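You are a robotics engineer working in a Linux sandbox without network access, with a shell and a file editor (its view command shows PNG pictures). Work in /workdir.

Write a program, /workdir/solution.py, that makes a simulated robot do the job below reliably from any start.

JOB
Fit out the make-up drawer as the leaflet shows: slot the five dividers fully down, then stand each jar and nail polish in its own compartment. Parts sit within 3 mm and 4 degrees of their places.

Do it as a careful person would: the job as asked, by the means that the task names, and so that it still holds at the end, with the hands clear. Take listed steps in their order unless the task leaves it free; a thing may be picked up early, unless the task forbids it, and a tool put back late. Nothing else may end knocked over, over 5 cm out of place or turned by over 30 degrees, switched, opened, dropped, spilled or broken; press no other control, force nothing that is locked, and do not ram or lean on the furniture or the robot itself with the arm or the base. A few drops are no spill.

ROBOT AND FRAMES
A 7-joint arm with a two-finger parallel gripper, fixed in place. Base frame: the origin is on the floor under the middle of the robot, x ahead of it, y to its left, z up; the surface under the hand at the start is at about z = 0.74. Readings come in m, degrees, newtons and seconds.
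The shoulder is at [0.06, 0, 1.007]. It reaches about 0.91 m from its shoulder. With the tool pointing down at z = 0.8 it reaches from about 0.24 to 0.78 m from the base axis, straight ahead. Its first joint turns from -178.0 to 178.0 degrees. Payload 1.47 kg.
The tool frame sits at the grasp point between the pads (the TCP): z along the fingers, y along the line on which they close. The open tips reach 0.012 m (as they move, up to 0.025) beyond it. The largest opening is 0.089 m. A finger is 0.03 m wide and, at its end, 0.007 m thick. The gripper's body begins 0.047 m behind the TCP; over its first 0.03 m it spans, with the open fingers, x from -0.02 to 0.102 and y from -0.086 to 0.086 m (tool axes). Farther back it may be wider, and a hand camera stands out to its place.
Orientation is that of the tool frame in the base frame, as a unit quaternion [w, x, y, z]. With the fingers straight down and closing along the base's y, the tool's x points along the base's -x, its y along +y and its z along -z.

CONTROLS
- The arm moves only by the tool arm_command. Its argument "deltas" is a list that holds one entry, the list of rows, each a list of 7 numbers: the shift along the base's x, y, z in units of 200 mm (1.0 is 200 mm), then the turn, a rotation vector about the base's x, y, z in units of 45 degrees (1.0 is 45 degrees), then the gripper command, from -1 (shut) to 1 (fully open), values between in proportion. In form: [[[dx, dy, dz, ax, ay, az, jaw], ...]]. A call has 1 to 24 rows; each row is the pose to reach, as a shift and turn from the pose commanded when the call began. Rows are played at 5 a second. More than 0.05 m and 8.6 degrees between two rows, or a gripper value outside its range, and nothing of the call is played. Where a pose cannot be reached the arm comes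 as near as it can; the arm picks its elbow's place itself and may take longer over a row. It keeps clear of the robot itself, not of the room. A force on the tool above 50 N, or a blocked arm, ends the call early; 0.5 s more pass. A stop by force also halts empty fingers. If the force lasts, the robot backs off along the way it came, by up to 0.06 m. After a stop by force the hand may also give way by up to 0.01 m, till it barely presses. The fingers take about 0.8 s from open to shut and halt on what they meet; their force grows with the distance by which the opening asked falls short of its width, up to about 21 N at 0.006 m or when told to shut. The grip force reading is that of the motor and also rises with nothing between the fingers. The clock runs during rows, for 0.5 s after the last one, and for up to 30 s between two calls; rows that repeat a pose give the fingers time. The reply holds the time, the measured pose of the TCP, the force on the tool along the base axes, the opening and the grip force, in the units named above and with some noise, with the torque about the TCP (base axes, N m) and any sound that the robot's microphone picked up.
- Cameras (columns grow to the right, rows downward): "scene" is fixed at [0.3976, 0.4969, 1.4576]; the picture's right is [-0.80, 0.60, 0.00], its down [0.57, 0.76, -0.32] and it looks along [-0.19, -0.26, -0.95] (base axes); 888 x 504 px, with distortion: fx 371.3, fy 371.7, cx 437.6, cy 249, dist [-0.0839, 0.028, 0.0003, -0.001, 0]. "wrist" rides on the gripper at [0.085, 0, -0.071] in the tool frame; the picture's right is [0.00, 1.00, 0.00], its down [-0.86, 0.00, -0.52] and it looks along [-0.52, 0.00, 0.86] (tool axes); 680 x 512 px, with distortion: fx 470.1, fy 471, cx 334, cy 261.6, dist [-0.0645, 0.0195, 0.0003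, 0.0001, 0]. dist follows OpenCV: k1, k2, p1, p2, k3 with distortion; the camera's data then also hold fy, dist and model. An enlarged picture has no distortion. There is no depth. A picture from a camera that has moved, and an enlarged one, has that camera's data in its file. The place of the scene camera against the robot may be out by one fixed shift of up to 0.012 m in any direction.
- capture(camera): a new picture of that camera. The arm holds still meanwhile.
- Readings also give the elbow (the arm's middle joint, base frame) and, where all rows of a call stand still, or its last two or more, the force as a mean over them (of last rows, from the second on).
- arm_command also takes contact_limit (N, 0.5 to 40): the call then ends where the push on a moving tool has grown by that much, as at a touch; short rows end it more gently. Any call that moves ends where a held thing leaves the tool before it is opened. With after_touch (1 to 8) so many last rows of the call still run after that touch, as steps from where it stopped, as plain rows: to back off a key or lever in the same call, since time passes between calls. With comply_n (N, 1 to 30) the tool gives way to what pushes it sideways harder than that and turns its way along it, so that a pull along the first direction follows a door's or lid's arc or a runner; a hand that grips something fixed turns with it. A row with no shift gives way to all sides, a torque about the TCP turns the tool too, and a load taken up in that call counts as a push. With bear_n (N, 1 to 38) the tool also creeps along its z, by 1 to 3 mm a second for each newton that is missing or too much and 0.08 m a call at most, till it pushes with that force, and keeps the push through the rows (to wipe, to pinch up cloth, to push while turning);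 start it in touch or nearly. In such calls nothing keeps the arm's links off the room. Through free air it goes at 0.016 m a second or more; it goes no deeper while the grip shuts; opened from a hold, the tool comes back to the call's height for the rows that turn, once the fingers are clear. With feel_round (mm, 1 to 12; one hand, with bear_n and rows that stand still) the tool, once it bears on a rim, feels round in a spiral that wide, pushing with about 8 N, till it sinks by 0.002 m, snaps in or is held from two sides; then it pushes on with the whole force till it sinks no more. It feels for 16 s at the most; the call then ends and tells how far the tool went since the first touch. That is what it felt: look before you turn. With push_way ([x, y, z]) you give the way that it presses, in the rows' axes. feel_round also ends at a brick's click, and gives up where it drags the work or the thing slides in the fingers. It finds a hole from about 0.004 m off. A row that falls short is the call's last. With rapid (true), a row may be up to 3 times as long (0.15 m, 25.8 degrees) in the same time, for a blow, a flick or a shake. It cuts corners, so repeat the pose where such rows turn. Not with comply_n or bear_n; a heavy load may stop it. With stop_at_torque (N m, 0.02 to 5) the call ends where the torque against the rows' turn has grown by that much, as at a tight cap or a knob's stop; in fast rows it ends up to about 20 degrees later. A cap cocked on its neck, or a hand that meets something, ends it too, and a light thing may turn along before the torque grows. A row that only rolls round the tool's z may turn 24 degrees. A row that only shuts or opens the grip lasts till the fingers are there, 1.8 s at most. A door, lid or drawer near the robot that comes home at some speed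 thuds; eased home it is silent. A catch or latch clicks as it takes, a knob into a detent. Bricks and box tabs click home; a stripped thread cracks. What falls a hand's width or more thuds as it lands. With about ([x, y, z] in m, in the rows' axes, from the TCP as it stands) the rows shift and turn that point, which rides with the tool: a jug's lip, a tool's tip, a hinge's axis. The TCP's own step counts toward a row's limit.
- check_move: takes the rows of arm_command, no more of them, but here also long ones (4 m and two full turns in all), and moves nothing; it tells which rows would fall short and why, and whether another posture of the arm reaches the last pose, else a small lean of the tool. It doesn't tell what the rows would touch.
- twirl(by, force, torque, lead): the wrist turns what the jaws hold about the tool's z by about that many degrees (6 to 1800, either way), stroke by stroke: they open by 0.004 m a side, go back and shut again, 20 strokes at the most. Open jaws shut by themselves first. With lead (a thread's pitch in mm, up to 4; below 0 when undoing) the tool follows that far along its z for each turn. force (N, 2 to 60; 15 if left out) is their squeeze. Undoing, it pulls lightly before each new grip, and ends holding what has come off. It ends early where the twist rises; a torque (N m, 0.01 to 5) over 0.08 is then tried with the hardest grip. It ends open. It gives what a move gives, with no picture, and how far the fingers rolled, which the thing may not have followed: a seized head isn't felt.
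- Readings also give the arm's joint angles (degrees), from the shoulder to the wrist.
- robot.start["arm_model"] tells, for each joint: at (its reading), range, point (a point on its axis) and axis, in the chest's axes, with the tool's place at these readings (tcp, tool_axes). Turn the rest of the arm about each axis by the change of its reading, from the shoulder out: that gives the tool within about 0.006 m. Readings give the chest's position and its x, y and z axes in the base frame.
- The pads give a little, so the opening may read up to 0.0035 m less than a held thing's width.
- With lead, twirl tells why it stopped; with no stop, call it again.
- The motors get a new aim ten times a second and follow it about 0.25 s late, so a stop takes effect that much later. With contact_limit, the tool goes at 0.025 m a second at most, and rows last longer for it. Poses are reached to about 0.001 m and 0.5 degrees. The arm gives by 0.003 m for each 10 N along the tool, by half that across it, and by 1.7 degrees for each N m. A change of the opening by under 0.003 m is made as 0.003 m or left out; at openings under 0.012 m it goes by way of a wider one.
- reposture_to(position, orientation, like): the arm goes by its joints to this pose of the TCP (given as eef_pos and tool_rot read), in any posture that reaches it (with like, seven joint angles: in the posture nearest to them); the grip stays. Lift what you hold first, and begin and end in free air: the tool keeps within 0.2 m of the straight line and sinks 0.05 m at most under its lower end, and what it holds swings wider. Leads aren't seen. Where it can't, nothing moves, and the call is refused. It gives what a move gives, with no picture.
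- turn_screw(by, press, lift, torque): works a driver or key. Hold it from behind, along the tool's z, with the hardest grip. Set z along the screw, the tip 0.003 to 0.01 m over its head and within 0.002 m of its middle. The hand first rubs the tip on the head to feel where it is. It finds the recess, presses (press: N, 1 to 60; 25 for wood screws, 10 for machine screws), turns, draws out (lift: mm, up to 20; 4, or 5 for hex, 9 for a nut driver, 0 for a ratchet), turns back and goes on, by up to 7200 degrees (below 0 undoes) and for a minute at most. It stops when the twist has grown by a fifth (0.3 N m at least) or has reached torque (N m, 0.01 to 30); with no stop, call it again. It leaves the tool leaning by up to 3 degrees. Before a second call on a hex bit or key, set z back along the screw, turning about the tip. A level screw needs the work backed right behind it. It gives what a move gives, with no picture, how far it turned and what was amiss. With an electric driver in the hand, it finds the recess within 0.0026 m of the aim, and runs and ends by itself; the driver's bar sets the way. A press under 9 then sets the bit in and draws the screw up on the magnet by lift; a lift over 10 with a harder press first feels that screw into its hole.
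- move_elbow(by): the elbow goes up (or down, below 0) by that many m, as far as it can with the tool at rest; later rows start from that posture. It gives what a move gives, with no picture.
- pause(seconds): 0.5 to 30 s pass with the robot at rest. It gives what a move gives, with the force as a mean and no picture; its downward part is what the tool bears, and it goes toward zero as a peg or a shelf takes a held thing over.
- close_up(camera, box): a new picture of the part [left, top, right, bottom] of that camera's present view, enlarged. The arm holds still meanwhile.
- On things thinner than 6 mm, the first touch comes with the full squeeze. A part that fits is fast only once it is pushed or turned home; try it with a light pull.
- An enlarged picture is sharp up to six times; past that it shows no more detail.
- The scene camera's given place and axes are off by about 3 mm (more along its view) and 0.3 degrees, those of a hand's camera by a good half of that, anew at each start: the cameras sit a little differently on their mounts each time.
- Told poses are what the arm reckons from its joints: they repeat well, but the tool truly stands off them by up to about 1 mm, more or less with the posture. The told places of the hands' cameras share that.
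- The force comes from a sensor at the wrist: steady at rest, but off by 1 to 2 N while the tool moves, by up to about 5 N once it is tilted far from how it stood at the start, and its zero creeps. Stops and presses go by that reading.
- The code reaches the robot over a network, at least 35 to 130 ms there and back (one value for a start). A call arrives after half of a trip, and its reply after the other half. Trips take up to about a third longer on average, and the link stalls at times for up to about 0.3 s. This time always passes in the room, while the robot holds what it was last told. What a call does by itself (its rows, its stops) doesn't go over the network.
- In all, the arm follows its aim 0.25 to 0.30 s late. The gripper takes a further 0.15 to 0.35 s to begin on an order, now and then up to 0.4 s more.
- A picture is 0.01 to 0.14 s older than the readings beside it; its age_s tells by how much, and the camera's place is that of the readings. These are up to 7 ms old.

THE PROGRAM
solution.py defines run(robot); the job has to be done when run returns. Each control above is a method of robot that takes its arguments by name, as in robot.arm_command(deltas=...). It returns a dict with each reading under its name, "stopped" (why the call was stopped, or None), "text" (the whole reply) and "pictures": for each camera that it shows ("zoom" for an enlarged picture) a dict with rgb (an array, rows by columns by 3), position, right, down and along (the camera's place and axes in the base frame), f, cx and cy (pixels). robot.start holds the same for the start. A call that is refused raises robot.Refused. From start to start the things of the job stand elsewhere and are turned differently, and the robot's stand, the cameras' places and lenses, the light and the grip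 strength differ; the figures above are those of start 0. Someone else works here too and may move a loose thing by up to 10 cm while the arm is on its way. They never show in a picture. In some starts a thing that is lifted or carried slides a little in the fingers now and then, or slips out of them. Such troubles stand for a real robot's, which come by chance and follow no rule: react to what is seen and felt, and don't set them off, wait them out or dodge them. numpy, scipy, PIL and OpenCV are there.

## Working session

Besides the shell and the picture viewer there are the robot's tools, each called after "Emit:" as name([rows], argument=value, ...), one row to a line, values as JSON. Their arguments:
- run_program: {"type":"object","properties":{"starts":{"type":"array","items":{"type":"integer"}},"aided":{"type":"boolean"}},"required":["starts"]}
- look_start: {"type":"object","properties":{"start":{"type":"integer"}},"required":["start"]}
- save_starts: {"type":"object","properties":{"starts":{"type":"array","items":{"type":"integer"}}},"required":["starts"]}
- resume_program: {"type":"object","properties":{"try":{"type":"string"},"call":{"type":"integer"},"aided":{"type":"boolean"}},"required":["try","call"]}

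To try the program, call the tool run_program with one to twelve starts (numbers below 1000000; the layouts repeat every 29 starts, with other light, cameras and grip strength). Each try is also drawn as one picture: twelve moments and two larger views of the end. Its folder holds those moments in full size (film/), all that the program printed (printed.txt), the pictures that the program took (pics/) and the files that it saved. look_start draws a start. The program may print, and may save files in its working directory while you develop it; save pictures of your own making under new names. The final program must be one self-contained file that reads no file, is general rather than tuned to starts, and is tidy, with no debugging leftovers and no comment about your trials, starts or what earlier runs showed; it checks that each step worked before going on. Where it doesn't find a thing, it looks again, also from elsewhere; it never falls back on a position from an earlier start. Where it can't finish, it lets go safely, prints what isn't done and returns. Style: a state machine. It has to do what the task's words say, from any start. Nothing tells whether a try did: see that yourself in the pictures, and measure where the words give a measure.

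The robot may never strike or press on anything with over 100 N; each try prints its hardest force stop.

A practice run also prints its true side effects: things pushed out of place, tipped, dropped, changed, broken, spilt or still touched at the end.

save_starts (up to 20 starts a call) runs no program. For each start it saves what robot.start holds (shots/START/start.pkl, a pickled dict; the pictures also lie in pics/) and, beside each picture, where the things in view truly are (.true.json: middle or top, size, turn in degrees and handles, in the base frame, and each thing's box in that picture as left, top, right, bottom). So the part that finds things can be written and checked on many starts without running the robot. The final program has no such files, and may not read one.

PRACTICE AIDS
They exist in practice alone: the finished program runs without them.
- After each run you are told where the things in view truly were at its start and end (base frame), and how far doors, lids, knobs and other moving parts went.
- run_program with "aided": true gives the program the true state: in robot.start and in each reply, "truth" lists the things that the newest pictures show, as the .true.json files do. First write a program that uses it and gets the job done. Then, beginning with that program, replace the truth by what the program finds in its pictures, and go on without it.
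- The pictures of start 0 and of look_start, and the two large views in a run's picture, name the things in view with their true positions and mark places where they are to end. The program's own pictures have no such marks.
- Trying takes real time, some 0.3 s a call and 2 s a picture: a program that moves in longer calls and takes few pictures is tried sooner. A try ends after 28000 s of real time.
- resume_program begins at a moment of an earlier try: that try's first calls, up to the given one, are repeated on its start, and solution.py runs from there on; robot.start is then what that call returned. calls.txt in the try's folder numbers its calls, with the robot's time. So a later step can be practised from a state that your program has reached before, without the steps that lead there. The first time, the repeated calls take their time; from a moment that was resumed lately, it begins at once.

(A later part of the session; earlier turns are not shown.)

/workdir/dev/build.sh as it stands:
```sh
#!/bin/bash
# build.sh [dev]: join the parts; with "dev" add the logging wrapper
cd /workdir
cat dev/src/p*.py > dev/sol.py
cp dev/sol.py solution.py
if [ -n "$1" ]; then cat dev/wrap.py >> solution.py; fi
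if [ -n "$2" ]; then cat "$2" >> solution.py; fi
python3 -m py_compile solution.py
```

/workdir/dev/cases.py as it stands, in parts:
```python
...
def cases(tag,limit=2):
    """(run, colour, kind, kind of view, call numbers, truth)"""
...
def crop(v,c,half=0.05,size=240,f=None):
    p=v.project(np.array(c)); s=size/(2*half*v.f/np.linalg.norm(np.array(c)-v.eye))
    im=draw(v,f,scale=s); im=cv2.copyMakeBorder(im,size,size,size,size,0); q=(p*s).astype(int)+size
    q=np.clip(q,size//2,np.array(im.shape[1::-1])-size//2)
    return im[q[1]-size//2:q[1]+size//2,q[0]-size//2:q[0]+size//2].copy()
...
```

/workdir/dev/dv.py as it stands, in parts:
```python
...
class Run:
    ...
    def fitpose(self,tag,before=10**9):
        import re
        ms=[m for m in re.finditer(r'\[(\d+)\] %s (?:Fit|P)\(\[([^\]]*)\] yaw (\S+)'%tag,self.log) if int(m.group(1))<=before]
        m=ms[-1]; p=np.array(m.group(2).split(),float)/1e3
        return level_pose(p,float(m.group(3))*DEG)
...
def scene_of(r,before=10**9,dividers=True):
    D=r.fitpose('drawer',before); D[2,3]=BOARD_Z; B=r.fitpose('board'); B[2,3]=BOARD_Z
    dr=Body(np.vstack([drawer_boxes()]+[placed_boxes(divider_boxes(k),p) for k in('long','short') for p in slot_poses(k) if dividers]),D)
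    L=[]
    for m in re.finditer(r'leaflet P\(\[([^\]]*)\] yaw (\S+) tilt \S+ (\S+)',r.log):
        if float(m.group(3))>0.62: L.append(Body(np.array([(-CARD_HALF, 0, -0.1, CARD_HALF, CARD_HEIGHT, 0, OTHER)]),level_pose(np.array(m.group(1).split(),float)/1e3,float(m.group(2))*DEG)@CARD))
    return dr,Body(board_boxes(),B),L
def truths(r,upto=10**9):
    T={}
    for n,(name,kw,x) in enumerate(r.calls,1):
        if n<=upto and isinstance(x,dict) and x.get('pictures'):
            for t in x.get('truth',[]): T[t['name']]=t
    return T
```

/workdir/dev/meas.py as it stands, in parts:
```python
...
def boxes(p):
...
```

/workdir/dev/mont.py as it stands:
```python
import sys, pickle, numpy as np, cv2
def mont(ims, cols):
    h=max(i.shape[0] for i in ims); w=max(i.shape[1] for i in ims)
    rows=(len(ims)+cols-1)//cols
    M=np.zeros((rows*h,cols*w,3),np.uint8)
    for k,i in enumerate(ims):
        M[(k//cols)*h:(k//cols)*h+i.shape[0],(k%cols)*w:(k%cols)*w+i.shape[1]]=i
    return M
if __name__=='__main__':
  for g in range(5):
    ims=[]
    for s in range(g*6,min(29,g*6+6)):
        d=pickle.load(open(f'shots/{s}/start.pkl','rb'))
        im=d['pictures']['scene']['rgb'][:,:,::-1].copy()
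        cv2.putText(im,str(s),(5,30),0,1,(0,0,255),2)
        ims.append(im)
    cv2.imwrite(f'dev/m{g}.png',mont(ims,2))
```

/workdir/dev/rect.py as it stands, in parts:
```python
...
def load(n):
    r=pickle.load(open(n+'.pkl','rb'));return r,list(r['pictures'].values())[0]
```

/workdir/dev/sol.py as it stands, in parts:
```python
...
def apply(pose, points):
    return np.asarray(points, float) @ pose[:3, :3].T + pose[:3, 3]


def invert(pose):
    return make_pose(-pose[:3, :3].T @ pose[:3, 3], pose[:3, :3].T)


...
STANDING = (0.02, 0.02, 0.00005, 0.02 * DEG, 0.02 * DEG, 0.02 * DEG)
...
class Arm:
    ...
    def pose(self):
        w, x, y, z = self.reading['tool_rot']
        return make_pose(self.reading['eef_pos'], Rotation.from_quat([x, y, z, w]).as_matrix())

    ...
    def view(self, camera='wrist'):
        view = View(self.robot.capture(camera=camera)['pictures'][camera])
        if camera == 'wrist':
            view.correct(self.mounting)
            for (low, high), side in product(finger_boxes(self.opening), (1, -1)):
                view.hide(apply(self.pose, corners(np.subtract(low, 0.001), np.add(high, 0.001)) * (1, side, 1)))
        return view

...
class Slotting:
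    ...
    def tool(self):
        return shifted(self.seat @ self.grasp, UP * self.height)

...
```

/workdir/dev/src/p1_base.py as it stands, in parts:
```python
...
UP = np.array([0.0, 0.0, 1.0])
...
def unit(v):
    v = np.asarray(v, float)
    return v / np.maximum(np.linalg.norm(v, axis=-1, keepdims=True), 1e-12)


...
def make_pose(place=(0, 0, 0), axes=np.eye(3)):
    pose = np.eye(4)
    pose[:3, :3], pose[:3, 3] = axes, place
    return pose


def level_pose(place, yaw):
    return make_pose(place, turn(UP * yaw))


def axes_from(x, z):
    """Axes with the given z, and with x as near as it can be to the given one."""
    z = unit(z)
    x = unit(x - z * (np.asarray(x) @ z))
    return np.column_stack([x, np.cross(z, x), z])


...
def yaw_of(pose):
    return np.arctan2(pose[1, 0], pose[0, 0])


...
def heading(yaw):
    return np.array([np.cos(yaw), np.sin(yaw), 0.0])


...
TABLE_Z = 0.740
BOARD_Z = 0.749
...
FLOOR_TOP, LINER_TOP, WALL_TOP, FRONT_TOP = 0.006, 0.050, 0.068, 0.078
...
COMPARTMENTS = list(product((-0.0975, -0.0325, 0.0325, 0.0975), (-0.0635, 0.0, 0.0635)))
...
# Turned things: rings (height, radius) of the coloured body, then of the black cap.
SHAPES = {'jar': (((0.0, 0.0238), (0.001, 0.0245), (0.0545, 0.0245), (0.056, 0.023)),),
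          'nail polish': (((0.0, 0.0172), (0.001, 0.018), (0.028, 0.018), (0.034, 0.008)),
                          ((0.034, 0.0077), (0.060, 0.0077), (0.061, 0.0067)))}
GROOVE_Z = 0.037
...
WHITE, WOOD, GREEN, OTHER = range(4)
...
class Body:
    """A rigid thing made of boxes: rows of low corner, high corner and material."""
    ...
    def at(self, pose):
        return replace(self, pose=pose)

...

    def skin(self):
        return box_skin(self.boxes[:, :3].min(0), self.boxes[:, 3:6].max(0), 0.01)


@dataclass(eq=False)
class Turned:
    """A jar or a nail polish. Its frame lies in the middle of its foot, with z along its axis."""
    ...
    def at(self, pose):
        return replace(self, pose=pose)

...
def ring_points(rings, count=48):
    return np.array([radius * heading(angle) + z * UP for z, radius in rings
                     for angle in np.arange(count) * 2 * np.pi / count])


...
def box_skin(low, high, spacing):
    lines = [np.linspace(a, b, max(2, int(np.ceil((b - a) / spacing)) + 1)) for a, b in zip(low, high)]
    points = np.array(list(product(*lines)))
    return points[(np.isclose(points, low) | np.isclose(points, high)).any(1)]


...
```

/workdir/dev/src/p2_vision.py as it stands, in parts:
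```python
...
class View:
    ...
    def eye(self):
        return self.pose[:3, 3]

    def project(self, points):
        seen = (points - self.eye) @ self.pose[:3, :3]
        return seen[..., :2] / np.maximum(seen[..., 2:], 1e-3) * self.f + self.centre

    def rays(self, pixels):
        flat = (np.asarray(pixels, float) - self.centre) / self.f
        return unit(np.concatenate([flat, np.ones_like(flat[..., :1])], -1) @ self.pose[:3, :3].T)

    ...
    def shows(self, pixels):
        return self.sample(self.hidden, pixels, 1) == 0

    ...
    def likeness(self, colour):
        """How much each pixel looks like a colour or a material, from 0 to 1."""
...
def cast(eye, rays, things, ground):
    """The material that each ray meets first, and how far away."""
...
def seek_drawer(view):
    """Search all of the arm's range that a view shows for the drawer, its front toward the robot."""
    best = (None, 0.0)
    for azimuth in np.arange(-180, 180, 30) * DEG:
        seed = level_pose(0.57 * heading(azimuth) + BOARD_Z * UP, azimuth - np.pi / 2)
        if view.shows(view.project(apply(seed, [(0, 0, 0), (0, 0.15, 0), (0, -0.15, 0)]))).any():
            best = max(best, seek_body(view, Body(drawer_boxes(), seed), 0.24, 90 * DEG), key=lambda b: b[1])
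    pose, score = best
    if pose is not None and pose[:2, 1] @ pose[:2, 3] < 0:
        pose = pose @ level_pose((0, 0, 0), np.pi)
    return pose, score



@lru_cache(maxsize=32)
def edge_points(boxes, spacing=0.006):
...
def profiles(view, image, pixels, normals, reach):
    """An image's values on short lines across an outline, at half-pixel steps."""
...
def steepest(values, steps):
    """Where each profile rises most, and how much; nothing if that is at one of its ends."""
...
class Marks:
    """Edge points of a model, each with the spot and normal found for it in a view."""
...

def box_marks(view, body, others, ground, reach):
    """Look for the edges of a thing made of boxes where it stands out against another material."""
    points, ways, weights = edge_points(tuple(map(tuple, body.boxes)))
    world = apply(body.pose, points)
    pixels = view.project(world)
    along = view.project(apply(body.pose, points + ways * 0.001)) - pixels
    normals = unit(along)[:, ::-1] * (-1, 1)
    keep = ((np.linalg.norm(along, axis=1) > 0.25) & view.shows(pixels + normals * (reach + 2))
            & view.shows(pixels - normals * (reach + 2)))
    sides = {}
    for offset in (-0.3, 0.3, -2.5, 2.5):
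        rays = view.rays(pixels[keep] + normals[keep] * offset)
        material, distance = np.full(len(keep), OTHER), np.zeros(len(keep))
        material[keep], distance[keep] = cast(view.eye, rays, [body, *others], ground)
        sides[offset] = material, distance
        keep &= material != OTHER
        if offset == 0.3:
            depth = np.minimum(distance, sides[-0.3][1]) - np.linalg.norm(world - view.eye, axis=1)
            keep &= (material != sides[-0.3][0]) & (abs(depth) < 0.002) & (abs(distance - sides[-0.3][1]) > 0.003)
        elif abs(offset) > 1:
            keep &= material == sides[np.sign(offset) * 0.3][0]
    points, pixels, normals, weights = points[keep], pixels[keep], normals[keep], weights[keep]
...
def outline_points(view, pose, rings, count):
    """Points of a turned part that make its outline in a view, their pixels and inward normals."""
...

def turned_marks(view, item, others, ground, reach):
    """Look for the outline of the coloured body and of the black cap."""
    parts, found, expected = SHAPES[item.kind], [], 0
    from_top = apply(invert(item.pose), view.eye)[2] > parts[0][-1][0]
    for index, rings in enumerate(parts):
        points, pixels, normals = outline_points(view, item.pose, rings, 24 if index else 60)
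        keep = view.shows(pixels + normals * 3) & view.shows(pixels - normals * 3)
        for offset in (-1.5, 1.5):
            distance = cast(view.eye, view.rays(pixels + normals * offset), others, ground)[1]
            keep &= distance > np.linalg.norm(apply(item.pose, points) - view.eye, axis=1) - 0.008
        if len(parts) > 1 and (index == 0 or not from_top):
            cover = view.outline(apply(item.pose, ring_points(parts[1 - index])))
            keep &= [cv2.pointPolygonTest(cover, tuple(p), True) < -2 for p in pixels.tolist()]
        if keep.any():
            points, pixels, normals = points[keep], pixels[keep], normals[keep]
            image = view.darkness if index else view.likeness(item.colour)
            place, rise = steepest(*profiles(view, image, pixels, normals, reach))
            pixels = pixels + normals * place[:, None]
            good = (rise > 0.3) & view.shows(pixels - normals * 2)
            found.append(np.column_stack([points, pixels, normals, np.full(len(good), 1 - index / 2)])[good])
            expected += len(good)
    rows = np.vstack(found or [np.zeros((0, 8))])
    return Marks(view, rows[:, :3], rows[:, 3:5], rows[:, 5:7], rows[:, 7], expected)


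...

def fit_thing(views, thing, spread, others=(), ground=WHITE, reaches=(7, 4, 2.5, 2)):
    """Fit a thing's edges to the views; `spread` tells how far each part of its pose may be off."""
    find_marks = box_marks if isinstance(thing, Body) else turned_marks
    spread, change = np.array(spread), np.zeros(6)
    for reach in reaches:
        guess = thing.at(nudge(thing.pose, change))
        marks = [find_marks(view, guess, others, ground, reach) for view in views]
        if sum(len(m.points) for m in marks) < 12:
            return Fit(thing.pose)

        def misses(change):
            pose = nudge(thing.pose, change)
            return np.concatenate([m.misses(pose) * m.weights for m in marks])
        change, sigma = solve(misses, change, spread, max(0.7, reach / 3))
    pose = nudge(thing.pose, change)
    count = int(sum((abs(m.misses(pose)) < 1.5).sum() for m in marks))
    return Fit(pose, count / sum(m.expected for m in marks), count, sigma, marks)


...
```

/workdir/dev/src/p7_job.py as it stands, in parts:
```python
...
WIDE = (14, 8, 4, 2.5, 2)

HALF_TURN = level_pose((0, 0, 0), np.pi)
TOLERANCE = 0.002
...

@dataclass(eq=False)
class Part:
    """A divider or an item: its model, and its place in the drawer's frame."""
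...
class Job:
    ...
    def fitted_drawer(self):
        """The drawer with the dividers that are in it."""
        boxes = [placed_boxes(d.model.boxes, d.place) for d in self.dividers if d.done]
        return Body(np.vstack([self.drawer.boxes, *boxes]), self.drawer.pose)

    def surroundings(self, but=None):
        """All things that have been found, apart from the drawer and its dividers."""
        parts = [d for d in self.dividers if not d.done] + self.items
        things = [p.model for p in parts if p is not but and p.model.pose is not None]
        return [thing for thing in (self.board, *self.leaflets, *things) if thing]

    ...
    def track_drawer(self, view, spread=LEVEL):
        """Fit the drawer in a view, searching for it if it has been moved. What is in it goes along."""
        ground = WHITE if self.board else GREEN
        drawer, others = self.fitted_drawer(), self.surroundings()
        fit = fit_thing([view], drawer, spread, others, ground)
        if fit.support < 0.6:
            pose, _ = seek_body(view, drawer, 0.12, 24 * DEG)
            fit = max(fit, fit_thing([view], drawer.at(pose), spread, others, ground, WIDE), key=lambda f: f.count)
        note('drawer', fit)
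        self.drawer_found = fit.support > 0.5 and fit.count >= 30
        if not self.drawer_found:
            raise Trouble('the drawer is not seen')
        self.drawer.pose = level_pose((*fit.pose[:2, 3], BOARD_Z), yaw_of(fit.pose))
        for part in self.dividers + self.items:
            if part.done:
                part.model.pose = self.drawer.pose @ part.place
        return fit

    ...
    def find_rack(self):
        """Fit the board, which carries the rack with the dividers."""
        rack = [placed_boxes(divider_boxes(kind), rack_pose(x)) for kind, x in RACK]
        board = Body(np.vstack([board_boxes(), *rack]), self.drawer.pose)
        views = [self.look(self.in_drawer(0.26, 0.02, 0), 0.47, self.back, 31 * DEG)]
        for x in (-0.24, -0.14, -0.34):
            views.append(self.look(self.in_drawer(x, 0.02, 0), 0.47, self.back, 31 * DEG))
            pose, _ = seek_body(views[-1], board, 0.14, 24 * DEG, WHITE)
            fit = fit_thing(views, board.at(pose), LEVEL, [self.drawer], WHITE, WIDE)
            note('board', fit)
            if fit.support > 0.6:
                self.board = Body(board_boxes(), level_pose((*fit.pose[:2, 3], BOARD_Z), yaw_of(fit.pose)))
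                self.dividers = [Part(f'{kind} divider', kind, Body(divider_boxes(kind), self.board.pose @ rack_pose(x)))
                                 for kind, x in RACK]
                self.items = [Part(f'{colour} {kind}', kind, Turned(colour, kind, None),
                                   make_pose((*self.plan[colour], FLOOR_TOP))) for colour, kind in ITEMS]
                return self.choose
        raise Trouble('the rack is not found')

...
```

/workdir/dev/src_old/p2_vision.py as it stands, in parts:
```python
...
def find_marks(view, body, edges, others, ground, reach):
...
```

View /workdir/dev/m0.png

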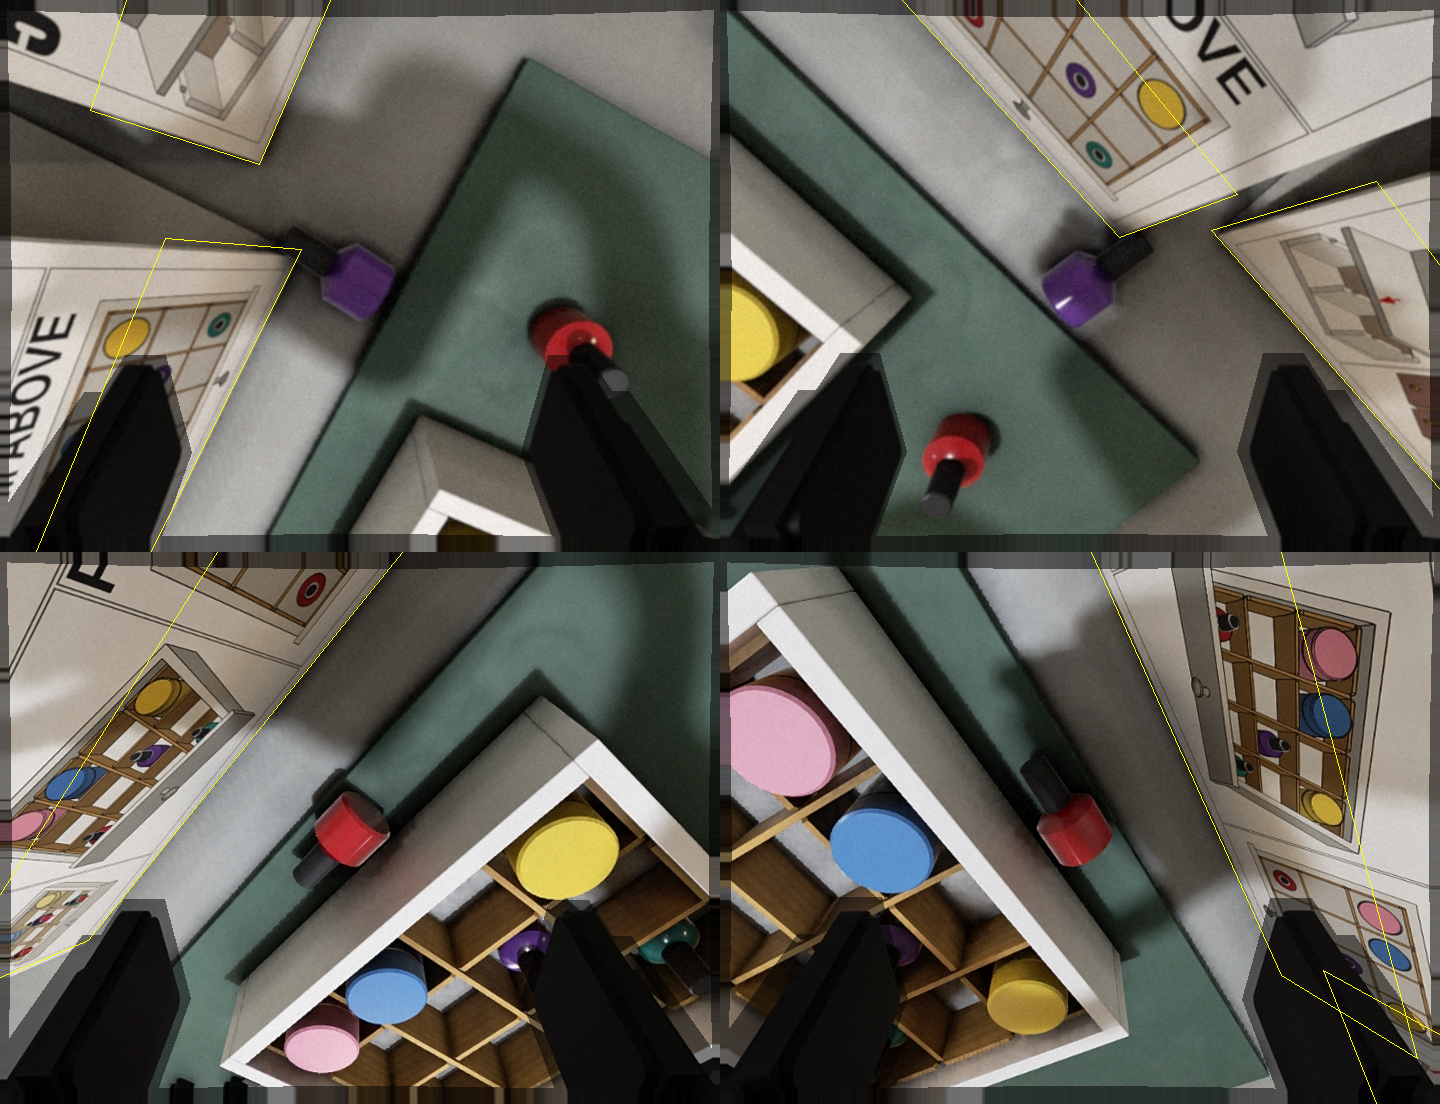

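```bash
cd /workdir; cat dev/t5.py | head -40; cat dev/data.py | head -30; python3 - <<'EOF'
import json,glob,numpy as np
for s in sorted(int(d.split('/')[1]) for d in glob.glob('shots/*')):
    T={}
    for f in glob.glob(f'shots/{s}/pics/*.true.json'):
        j=json.load(open(f)); j=j if isinstance(j,list) else j.get('things',j)
        for t in j: T[t['name']]=t
    if s==0: print({k:{a:b for a,b in v.items() if a!='box'} for k,v in T.items() if 'leaflet' in k or 'drawer' in k})
    d=T.get('make-up drawer')
    if not d: print(s,'no drawer'); continue
    c=np.array(d['centre']); az=np.arctan2(c[1],c[0]); yaw=np.radians(d['yaw']); yaw=min((yaw+k*np.pi/2 for k in range(-4,5)),key=lambda y:abs(y-(az-np.pi/2)))
    R=np.array([[np.cos(yaw),-np.sin(yaw)],[np.sin(yaw),np.cos(yaw)]]); o=''
    for k,t in T.items():
        if ('jar' in k or 'polish' in k) and (t.get('tilt',0)>1 or t['centre'][2]<.775):
            o+=' | %s %s r%.2f tilt %s z %.3f'%(k[:8],((np.array(t['centre'])-c)[:2]@R-(0,.0125)).round(3),np.hypot(*t['centre'][:2]),t.get('tilt'),t['centre'][2])
    if o: print(s,s%29,o)
EOF
```

```text
import sys,time; sys.path.insert(0,'/workdir/dev')
from dv import *
r=Run('runs/014_start9'); dr,B,L=scene_of(r); T=truths(r); K=Kinematics(r.start)
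others=[Turned(c,k,make_pose(np.array(T[c+' '+k]['centre'])-UP*(.028 if k=='jar' else .0305))) for c,k in ITEMS[1:]]
it=Turned('pink','jar',make_pose((.526,.3445,.7735),axes_from(UP,heading(-79*DEG))))
P=Planner(K,it,[dr,B,*L,*others]); spots=P.free_spots(B); print(spots)
for g in item_grasps(it,False):
    print(round(180-tilt_of(g.tool)/DEG),P.taking(g,0.0015) is not None,[P.setting(g,make_pose(s),0.005) is not None for s in spots],
      [round(clearance(p@g.tool,g.width,P.things),4) for p in spins(it.pose,g)],[round(max([clearance(p@g.tool,g.width,P.things) for p in spins(make_pose(s),g)]+[-1]),4) for s in spots])
import pickle,json,os,numpy as np
def starts(): return sorted(int(s) for s in os.listdir('/workdir/shots'))
def shot(s):
    d=pickle.load(open(f'/workdir/shots/{s}/start.pkl','rb'))
    t={c:json.load(open(f'/workdir/shots/{s}/pics/000_{c}.true.json'))['things'] for c in ('scene','wrist')}
    return d,t
def drawer_truth(t):
    d=[x for x in t if x['name']=='make-up drawer'][0];y=np.radians(d['yaw'])
    return np.array([d['centre'][0]-np.sin(y)*.0125,d['centre'][1]+np.cos(y)*.0125,y])
{'make-up drawer': {'name': 'make-up drawer', 'centre': [0.214, 0.509, 0.788], 'size': [0.304, 0.243, 0.078], 'yaw': -47.0, 'tilt': 0, 'foot_top_z': [0.749, 0.827]}}
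0 0  | purple n [0.272 0.215] r0.73 tilt 90 z 0.758
3 3  | yellow j [0.363 0.138] r0.71 tilt 20 z 0.774 | purple n [0.148 0.204] r0.73 tilt 90 z 0.757
5 5  | blue jar [ 0.327 -0.219] r0.40 tilt 16 z 0.773
8 8  | yellow j [0.365 0.052] r0.58 tilt 18 z 0.773
9 9  | pink jar [0.402 0.13 ] r0.75 tilt 90 z 0.764 | blue jar [ 0.327 -0.218] r0.40 tilt 18 z 0.774
12 12  | pink jar [ 0.29  -0.217] r0.41 tilt 18 z 0.773 | blue jar [0.401 0.021] r0.67 tilt 90 z 0.764 | yellow j [0.4   0.113] r0.74 tilt 90 z 0.764
15 15  | blue jar [ 0.363 -0.203] r0.36 tilt 19 z 0.774
17 17  | pink jar [0.367 0.072] r0.68 tilt 16 z 0.773
18 18  | purple n [0.207 0.202] r0.78 tilt 90 z 0.757
20 20  | pink jar [0.301 0.171] r0.71 tilt 20 z 0.774 | yellow j [ 0.364 -0.075] r0.51 tilt 19 z 0.774 | teal nai [0.093 0.201] r0.71 tilt 90 z 0.757
21 21  | blue jar [ 0.363 -0.129] r0.43 tilt 19 z 0.774 | yellow j [0.365 0.05 ] r0.60 tilt 18 z 0.774
22 22  | pink jar [0.261 0.172] r0.80 tilt 20 z 0.774
23 23  | red nail [0.181 0.208] r0.73 tilt 90 z 0.757
24 24  | yellow j [ 0.363 -0.201] r0.39 tilt 20 z 0.774
28 28  | yellow j [ 0.403 -0.003] r0.56 tilt 90 z 0.764
29 0  | purple n [0.272 0.215] r0.73 tilt 90 z 0.758
32 3  | yellow j [0.363 0.138] r0.71 tilt 20 z 0.774 | purple n [0.148 0.204] r0.73 tilt 90 z 0.757
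37 8  | yellow j [0.365 0.052] r0.58 tilt 18 z 0.773
38 9  | pink jar [0.402 0.13 ] r0.75 tilt 90 z 0.764 | blue jar [ 0.327 -0.218] r0.40 tilt 18 z 0.774
41 12  | pink jar [ 0.29  -0.217] r0.41 tilt 18 z 0.773 | blue jar [0.401 0.021] r0.67 tilt 90 z 0.764 | yellow j [0.4   0.113] r0.74 tilt 90 z 0.764
44 15  | blue jar [ 0.363 -0.203] r0.36 tilt 19 z 0.774
46 17  | pink jar [0.367 0.072] r0.68 tilt 16 z 0.773
47 18  | purple n [0.207 0.202] r0.78 tilt 90 z 0.757
49 20  | pink jar [0.301 0.171] r0.71 tilt 20 z 0.774 | yellow j [ 0.364 -0.075] r0.51 tilt 19 z 0.774 | teal nai [0.093 0.201] r0.71 tilt 90 z 0.757
50 21  | blue jar [ 0.363 -0.129] r0.43 tilt 19 z 0.774 | yellow j [0.365 0.05 ] r0.60 tilt 18 z 0.774
52 23  | red nail [0.181 0.208] r0.73 tilt 90 z 0.757
53 24  | yellow j [ 0.363 -0.201] r0.39 tilt 20 z 0.774
57 28  | yellow j [ 0.403 -0.003] r0.56 tilt 90 z 0.764
58 0  | purple n [0.272 0.215] r0.73 tilt 90 z 0.758
61 3  | yellow j [0.363 0.138] r0.71 tilt 20 z 0.774 | purple n [0.148 0.204] r0.73 tilt 90 z 0.757
70 12  | pink jar [ 0.29  -0.217] r0.41 tilt 18 z 0.773 | blue jar [0.401 0.021] r0.67 tilt 90 z 0.764 | yellow j [0.4   0.113] r0.74 tilt 90 z 0.764
76 18  | purple n [0.207 0.202] r0.78 tilt 90 z 0.757
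```

```bash
cd /workdir; cat > dev/b6.py <<'EOF'
from dv import *
for d in sorted(glob.glob('runs/01[2-5]_*')):
    try: r=Run(d)
    except Exception: continue
    for n,(name,kw,x) in enumerate(r.calls,1):
        if isinstance(x,dict) and 'left the tool' in (x.get('stopped') or ''):
            print(d,n,x['stopped'][:40], [l for l in x['text'].split('\n') if 'sound' in l or 'thud' in l])
            D=r.fitpose('drawer',n)
            for k in range(n-7,n+1):
                y=r.calls[k-1][2]
                if 'eef_pos' in y: print('    ',k,r.calls[k-1][0],y['clock'],apply(invert(D),y['eef_pos']).round(3),y['gripper_width'],len(r.calls[k-1][1].get('deltas',[[]])[0]))
EOF
python3 dev/b6.py
```

```text
runs/015_start119 375 stopped in row 2: the held thing left th []
     368 arm_command 526.8 [ 0.337 -0.045  0.069] 0.0708 10
     369 arm_command 528.5 [ 0.336 -0.045  0.069] 0.048 1
     370 arm_command 530.7 [ 0.337 -0.045  0.089] 0.048 4
     371 arm_command 532.7 [ 0.338 -0.045  0.164] 0.048 7
     372 arm_command 537.3 [-0.092  0.058  0.163] 0.048 20
     373 arm_command 538.1 [-0.092  0.058  0.164] 0.048 1
     375 arm_command 539.2 [-0.091  0.058  0.156] 0.0144 3
runs/015_start150 542 stopped in row 4: the held thing left th []
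     535 arm_command 790.7 [0.056 0.139 0.112] 0.0369 4
     537 arm_command 792.1 [0.056 0.139 0.097] 0.0372 3
     538 arm_command 793.4 [0.056 0.139 0.097] 0.0372 3
     539 arm_command 796.0 [0.056 0.139 0.062] 0.0369 10
     540 arm_command 797.4 [0.056 0.139 0.062] 0.017 1
     541 arm_command 798.8 [0.056 0.139 0.082] 0.017 4
     542 arm_command 800.1 [0.056 0.139 0.132] 0.0 7
```

```bash
cd /workdir; python3 - <<'EOF'
import re
p='dev/src/p1_base.py'; s=open(p).read()
s=s.replace("""          'nail polish': (((0.0, 0.0172), (0.001, 0.018), (0.028, 0.018), (0.034, 0.008)),
                          ((0.034, 0.0077), (0.060, 0.0077), (0.061, 0.0067)))}""",
"""          'nail polish': (((0.0, 0.0176), (0.001, 0.0178), (0.025, 0.0178), (0.0325, 0.009)),
                          ((0.0325, 0.0083), (0.060, 0.0083), (0.061, 0.0075)))}""")
s=s.replace('''
    def skin(self):
        return box_skin(self.boxes[:, :3].min(0), self.boxes[:, 3:6].max(0), 0.01)
''','')
s=s.replace('''
    def skin(self):
        return np.vstack([ring_points(tuple((z, radius) for z in np.linspace(low, high, 5)), 20)
                          for low, high, radius in self.cylinders])
''','')
open(p,'w').write(s)
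p='dev/src/p2_vision.py'; s=open(p).read()
a=s.index('def turned_marks'); b=s.index('@dataclass\nclass Fit')
s=s[:a]+'''def in_sight(view, item, points, normals, others, cover):
    """Which points of an item's edge are hidden neither by other things nor by the rings `cover`."""
    world = apply(item.pose, points)
    pixels = view.project(world)
    keep = view.shows(pixels + normals * 3) & view.shows(pixels - normals * 3)
    for offset in (-1.5, 1.5):
        distance = cast(view.eye, view.rays(pixels + normals * offset), others, OTHER)[1]
        keep &= distance > np.linalg.norm(world - view.eye, axis=1) - 0.008
    if cover:
        outline = view.outline(apply(item.pose, ring_points(cover)))
        keep &= [cv2.pointPolygonTest(outline, tuple(p), True) < -2.5 for p in pixels.tolist()]
    return keep


def outline_marks(view, item, others, reach):
    """Look for the outline of an item's coloured body and of its black cap."""
    parts, found, expected = SHAPES[item.kind], [], 0
    from_top = apply(invert(item.pose), view.eye)[2] > parts[0][-1][0]
    for index, rings in enumerate(parts):
        points, pixels, normals = outline_points(view, item.pose, rings, 24 if index else 60)
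        cover = parts[1 - index] if len(parts) > 1 and not (index and from_top) else None
        keep = in_sight(view, item, points, normals, others, cover)
        if keep.any():
            points, pixels, normals = points[keep], pixels[keep], normals[keep]
            image = view.darkness if index else view.likeness(item.colour)
            place, rise = steepest(*profiles(view, image, pixels, normals, reach))
            pixels = pixels + normals * place[:, None]
            good = (rise > 0.3) & view.shows(pixels - normals * 2)
            found.append(np.column_stack([points, pixels, normals, np.full(len(good), 1 - index / 2)])[good])
            expected += len(good)
    rows = np.vstack(found or [np.zeros((0, 8))])
    return Marks(view, rows[:, :3], rows[:, 3:5], rows[:, 5:7], rows[:, 7], expected)


def rim_marks(view, item, others, reach):
    """Look for the upper rim of a standing item's body, which is sharper than its outline."""
    body, *cap = SHAPES[item.kind]
    points = ring_points((body[-2],))
    pixels = view.project(apply(item.pose, points))
    normals = unit(np.roll(pixels, -1, 0) - np.roll(pixels, 1, 0))[:, ::-1] * (-1, 1)
    keep = in_sight(view, item, points, normals, others, cap and cap[0])
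    colours, steps = profiles(view, np.sqrt(view.rgb), pixels, normals, reach)
    mixes = unit(colours[:, -2:].mean(1) - colours[:, :2].mean(1))
    place, rise = steepest((colours * mixes[:, None]).sum(2), steps)
    found = keep & (rise > 1)
    pixels = pixels + normals * place[:, None]
    return Marks(view, points[found], pixels[found], normals[found], np.ones(found.sum()), keep.sum())


'''+s[b:]
s=s.replace('def box_marks(view, body, others, ground, reach):','def box_marks(view, body, others, reach):')
s=s.replace('''    keep = ((np.linalg.norm(along, axis=1) > 0.25) & view''','''    keep = ((np.linalg.norm(along, axis=1) > 0.25) & view''')
s=s.replace('material[keep], distance[keep] = cast(view.eye, rays, [body, *others], ground)','material[keep], distance[keep] = cast(view.eye, rays, [body, *others], WHITE)')
s=s.replace('''def fit_thing(views, thing, spread, others=(), ground=WHITE, reaches=(7, 4, 2.5, 2)):''','''def fit_thing(views, thing, spread, others=(), reaches=(7, 4, 2.5, 2), find_marks=None):''')
s=s.replace('find_marks = box_marks if isinstance(thing, Body) else turned_marks','find_marks = find_marks or (box_marks if isinstance(thing, Body) else outline_marks)')
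s=s.replace('find_marks(view, guess, others, ground, reach)','find_marks(view, guess, others, reach)')
s=s.replace("    return pose, score\n\n\n\n@lru","    return pose, score\n\n\n@lru")
open(p,'w').write(s)
p='dev/src/p7_job.py'; s=open(p).read()
s=s.replace('''        ground = WHITE if self.board else GREEN
        drawer, others = self.fitted_drawer(), self.surroundings()
        fit = fit_thing([view], drawer, spread, others, ground)''','''        drawer, others = self.fitted_drawer(), self.surroundings() if self.board else [ALL_GREEN]
        fit = fit_thing([view], drawer, spread, others)''')
s=s.replace('spread, others, ground, WIDE)','spread, others, WIDE)').replace('[self.drawer], WHITE, WIDE)','[self.drawer], WIDE)')
s=s.replace("HALF_TURN = level","ALL_GREEN = Body(np.array([(-2, -2, TABLE_Z, 2, 2, BOARD_Z, GREEN)]), np.eye(4))\nHALF_TURN = level")
open(p,'w').write(s)
EOF
dev/build.sh; cat > dev/b4.py <<'EOF'
from cases import *
from collections import defaultdict
R=defaultdict(list); sup=defaultdict(list)
for r,c,k,w,calls,t in cases('015',1):
    if t['tilt']<2 and w in('locate','hover'):
        dr,bo,L=scene_of(r,calls[0])
        for n in calls:
            v=r.view(n); foot=np.array(t['centre']); foot[2]=BOARD_Z if foot[2]>.774 else TABLE_Z
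            it=Turned(c,k,make_pose(foot))
            f=fit_thing([v],it,STANDING,[dr]); g=fit_thing([v],it.at(f.pose),STANDING,[dr],(5,3,2.5),rim_marks)
            A=r.tool(n)[:3,:3]; A=axes_from(A[:,0],-UP)
            R[r.d[-3:]].append((k[0],w,0,(f.pose[:3,3]-foot)*1e3,(g.pose[:3,3]-foot)*1e3,A,g.support)); sup[c,w].append((f.support,g.support))
for d,rows in R.items():
    s=d
    for j in(3,4):
        keys=[('j','locate'),('j','hover'),('n','locate'),('n','hover')]
        M=[];b=[]
        for x in rows:
            m=np.zeros((2,10)); m[:,:2]=np.eye(2); i=keys.index(x[:2]); m[:,2+2*i:4+2*i]=x[5][:2,:2]; M.append(m); b.append(x[j][:2])
        M=np.vstack(M+[np.eye(10)*.1]); b=np.concatenate(b+[np.zeros(10)]); p=np.linalg.lstsq(M,b,rcond=None)[0]
        s+='\n    common %s jar loc %s hov %s | pol loc %s hov %s rms %.2f'%(*[p[i:i+2].round(1) for i in range(0,10,2)],np.std(M@p-b))
    print(s)
for k,v in sup.items(): print(k,np.min(v,0).round(2),np.mean(v,0).round(2))
EOF
python3 dev/b4.py
```

```text
116
    common [-1.1 -0.1] jar loc [0.3 0.2] hov [-0.3  0.5] | pol loc [-0.7  0.2] hov [-0.7  0.6] rms 0.29
    common [-0.9 -0.2] jar loc [-0.   0.1] hov [-0.7  0.2] | pol loc [-0.1  0.5] hov [-0.3  0.5] rms 0.22
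119
    common [ 0.8 -0.4] jar loc [-1.2 -0.4] hov [-1.6  0.1] | pol loc [-0.2 -0.8] hov [ 0.1 -0.6] rms 1.00
    common [ 0.7 -0.6] jar loc [-0.9 -0.4] hov [-1.4 -0.2] | pol loc [ 0.2 -0.4] hov [ 0.6 -0.5] rms 0.83
128
    common [ 0.9 -0.4] jar loc [-0.3  0.3] hov [-0.3  0.6] | pol loc [-1.   0.1] hov [-0.4 -0.8] rms 0.46
    common [ 0.9 -0.5] jar loc [-0.2  0.3] hov [-0.4  0.5] | pol loc [-0.7  0.1] hov [ 0.2 -0.7] rms 0.48
134
    common [0.4 0.7] jar loc [0.2 0. ] hov [0.4 0.6] | pol loc [-0.5 -0.2] hov [-0.5  0. ] rms 0.33
    common [0.6 0.5] jar loc [0. 0.] hov [-0.1  0.3] | pol loc [-0.4 -0. ] hov [-0.4 -0.1] rms 0.26
139
    common [-1.6 -0.1] jar loc [-0.1  0.3] hov [-0.3  0.5] | pol loc [-0.5  0.2] hov [-0.6  0.7] rms 0.22
    common [-1.2 -0.2] jar loc [-0.3  0.3] hov [-0.7  0.2] | pol loc [-0.4  0.3] hov [-0.5  0.4] rms 0.18
144
    common [ 0.  -0.5] jar loc [-0.2  0.4] hov [-0.6  0.8] | pol loc [-1.  -0.1] hov [-0.7  0.3] rms 0.35
    common [ 0.2 -0.6] jar loc [-0.6  0.1] hov [-0.6  0.5] | pol loc [-0.8  0. ] hov [-0.6  0.1] rms 0.22
150
    common [ 0.9 -0.7] jar loc [ 0.1 -0.3] hov [-0.  -0.1] | pol loc [-0.9 -0.1] hov [-0.3 -0.4] rms 0.26
    common [ 0.9 -0.8] jar loc [ 0.1 -0.2] hov [-0.  -0.4] | pol loc [-0.4 -0.1] hov [-0.2 -0.4] rms 0.23
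('pink', 'locate') [0.51 0.75] [0.9  0.92]
('pink', 'hover') [0.41 0.6 ] [0.84 0.75]
('yellow', 'locate') [0.67 0.77] [0.9  0.95]
('yellow', 'hover') [0.58 0.71] [0.74 0.86]
('blue', 'locate') [0.63 0.81] [0.83 0.9 ]
('blue', 'hover') [0.47 0.73] [0.79 0.83]
('teal', 'locate') [0.63 0.87] [0.76 0.97]
('teal', 'hover') [0.66 0.74] [0.73 0.85]
('purple', 'locate') [0.55 0.97] [0.66 0.99]
('purple', 'hover') [0.55 0.72] [0.62 0.84]
('red', 'locate') [0.5  0.92] [0.65 0.96]
('red', 'hover') [0.7  0.63] [0.71 0.73]
```

```bash
cd /workdir; sed -i 's/(0.0545, 0.0245), (0.056, 0.023)/(0.055, 0.0245), (0.056, 0.0235)/; s/(0.025, 0.0178), (0.0325, 0.009)/(0.0255, 0.0178), (0.0325, 0.009)/' dev/src/p1_base.py; dev/build.sh; cat > dev/b8.py <<'EOF'
from cases import *
ims=[]; E=[]
for r,c,k,w,calls,t in cases('015',1):
    if w=='placed':
        n=calls[0]; dr,bo,L=scene_of(r,n); v=r.view(n); T=truths(r,n); yaw=yaw_of(dr.pose)
        D=level_pose(np.array(T['make-up drawer']['centre'])*(1,1,0)+0.0125*heading(yaw+np.pi/2)+UP*BOARD_Z,yaw)
        p=apply(invert(D),t['centre']); q=min(np.array(COMPARTMENTS),key=lambda q:np.linalg.norm(p[:2]-q))
        it=Turned(c,k,dr.pose@make_pose((*q,FLOOR_TOP)))
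        f=fit_thing([v],it,STANDING,[dr],WIDE); g=fit_thing([v],it.at(f.pose),STANDING,[dr],(5,3,2.5),rim_marks)
        h=fit_thing([v],it,STANDING,[dr],(9,5,3,2.5),rim_marks)
        e=[(apply(invert(dr.pose),x.pose[:3,3])[:2]-q)*1e3 for x in(f,g,h)]; tr=(p[:2]-q)*1e3; E.append([x-tr for x in e])
        print(r.d[-3:],c[:3],'true',tr.round(1),*[(x.round(1).tolist(),round(y.support,2)) for x,y in zip(e,(f,g,h))])
        im=crop(v,t['centre'],.04,220,g); ims.append((255*(im/255)**.7).astype(np.uint8))
print(np.std(E,0).round(2),np.mean(E,0).round(2))
cv2.imwrite('dev/m0.png',mont(ims[:32],8))
EOF
python3 dev/b8.py
```

```text
116 pin true [-1.7  0.9] ([-2.1, 0.5], 0.55) ([-1.4, 0.2], np.float64(0.94)) ([-1.4, 0.2], np.float64(0.94))
116 yel true [-0.9  0.6] ([0.1, 1.0], 0.63) ([-0.2, 0.6], np.float64(0.92)) ([-0.2, 0.6], np.float64(0.92))
116 blu true [-0.1 -1.3] ([0.0, -1.5], 0.68) ([0.3, -1.6], np.float64(0.85)) ([0.3, -1.6], np.float64(0.85))
116 tea true [-0.4  1. ] ([2.9, -0.2], 0.31) ([-0.4, 0.7], np.float64(0.84)) ([-0.4, 0.8], np.float64(0.84))
119 pin true [-0.6  1.3] ([-1.4, 2.2], 0.58) ([-0.8, 2.2], np.float64(1.0)) ([-0.8, 2.2], np.float64(1.0))
119 yel true [1.5 0.4] ([0.9, 0.4], 0.7) ([0.8, 0.5], np.float64(0.96)) ([0.8, 0.5], np.float64(0.96))
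119 blu true [ 0.6 -0.4] ([0.0, -0.3], 0.82) ([0.2, -0.3], np.float64(0.88)) ([0.2, -0.3], np.float64(0.88))
119 tea true [0.1 0.1] ([3.4, -1.1], 0.32) ([-0.3, -0.1], np.float64(0.84)) ([-2.5, 2.6], np.float64(0.67))
128 pin true [ 1.8 -0.8] ([0.9, -0.2], 0.57) ([1.5, -0.5], np.float64(0.9)) ([1.5, -0.5], np.float64(0.9))
128 yel true [ 0.3 -0.8] ([0.3, -0.1], 0.7) ([0.0, -0.4], np.float64(0.94)) ([0.0, -0.4], np.float64(0.94))
128 blu true [ 2.5 -0.7] ([1.4, -0.6], 0.88) ([1.5, -0.6], np.float64(0.85)) ([1.5, -0.6], np.float64(0.85))
128 tea true [1.  0.3] ([3.8, -1.3], 0.26) ([0.5, -0.1], np.float64(0.88)) ([0.5, -0.1], np.float64(0.88))
128 pur true [2.7 0.7] ([2.1, 0.7], 0.87) ([2.1, 0.8], np.float64(0.98)) ([2.1, 0.8], np.float64(0.98))
128 red true [0.7 0.1] ([0.2, 0.4], 0.49) ([0.2, -0.0], np.float64(0.93)) ([0.2, -0.0], np.float64(0.93))
134 pin true [0.4 1. ] ([-0.3, 0.6], 0.53) ([0.5, 0.5], np.float64(0.92)) ([0.5, 0.5], np.float64(0.92))
134 yel true [-1.5  0.4] ([-0.4, -0.2], 0.52) ([-1.1, -0.4], np.float64(0.94)) ([-1.1, -0.4], np.float64(0.94))
134 blu true [0.5 2. ] ([0.7, 2.1], 0.85) ([0.4, 1.9], np.float64(0.77)) ([0.4, 1.9], np.float64(0.77))
134 tea true [1.2 0.9] ([4.7, -1.1], 0.32) ([1.0, 0.3], np.float64(0.88)) ([1.0, 0.3], np.float64(0.88))
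139 pin true [-2.1  0.9] ([-3.0, 1.5], 0.6) ([-2.7, 1.2], np.float64(0.98)) ([-2.7, 1.2], np.float64(0.98))
139 yel true [-1.5  1. ] ([-0.5, 0.8], 0.67) ([-0.8, 0.7], np.float64(0.96)) ([-0.8, 0.7], np.float64(0.96))
139 blu true [-1.4 -0.2] ([-2.4, -0.1], 0.73) ([-1.9, 0.4], np.float64(0.85)) ([-1.9, 0.4], np.float64(0.85))
139 tea true [0.4 1.3] ([3.7, -0.3], 0.26) ([0.3, 0.7], np.float64(0.88)) ([0.3, 0.7], np.float64(0.88))
139 pur true [1.2 0.9] ([1.7, 0.6], 0.82) ([1.7, 0.8], np.float64(0.98)) ([1.7, 0.8], np.float64(0.98))
144 pin true [0.8 0.9] ([-0.3, 2.0], 0.62) ([0.2, 1.5], np.float64(0.96)) ([0.3, 1.5], np.float64(0.98))
144 yel true [-0.  -0.5] ([0.9, 0.5], 0.53) ([0.6, -0.6], np.float64(0.98)) ([0.6, -0.6], np.float64(0.98))
144 blu true [-0.1 -0.3] ([0.5, 0.6], 0.92) ([0.6, 0.3], np.float64(0.9)) ([0.6, 0.4], np.float64(0.9))
144 tea true [-0.3  0.7] ([2.5, -1.7], 0.26) ([0.1, -0.1], np.float64(0.84)) ([0.1, -0.1], np.float64(0.84))
144 pur true [-0.2 -0.5] ([0.1, -0.6], 0.82) ([0.1, -0.6], np.float64(0.98)) ([0.1, -0.6], np.float64(0.98))
144 red true [-0.5 -0.5] ([-0.9, -0.1], 0.5) ([-0.8, -0.3], np.float64(0.93)) ([-0.8, -0.3], np.float64(0.93))
150 pin true [ 1.  -0.9] ([0.4, -0.4], 0.57) ([0.8, -0.6], np.float64(0.96)) ([0.8, -0.6], np.float64(0.96))
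150 yel true [ 0.1 -0. ] ([0.9, 0.4], 0.63) ([0.6, 0.3], np.float64(0.96)) ([0.6, 0.3], np.float64(0.96))
150 blu true [0.1 1. ] ([-0.0, 0.5], 0.8) ([0.2, 0.6], np.float64(0.9)) ([0.2, 0.6], np.float64(0.9))
150 tea true [-1.5 -0.8] ([2.3, -1.7], 0.28) ([-0.8, -0.7], np.float64(0.86)) ([-2.7, 1.3], np.float64(0.53))
150 pur true [ 1.  -1.2] ([1.5, -0.8], 0.9) ([1.5, -0.8], np.float64(1.0)) ([1.5, -0.8], np.float64(1.0))
[[1.5  0.85]
 [0.48 0.43]
 [0.66 0.7 ]] [[ 0.59 -0.15]
 [-0.   -0.03]
 [-0.12  0.11]]
```

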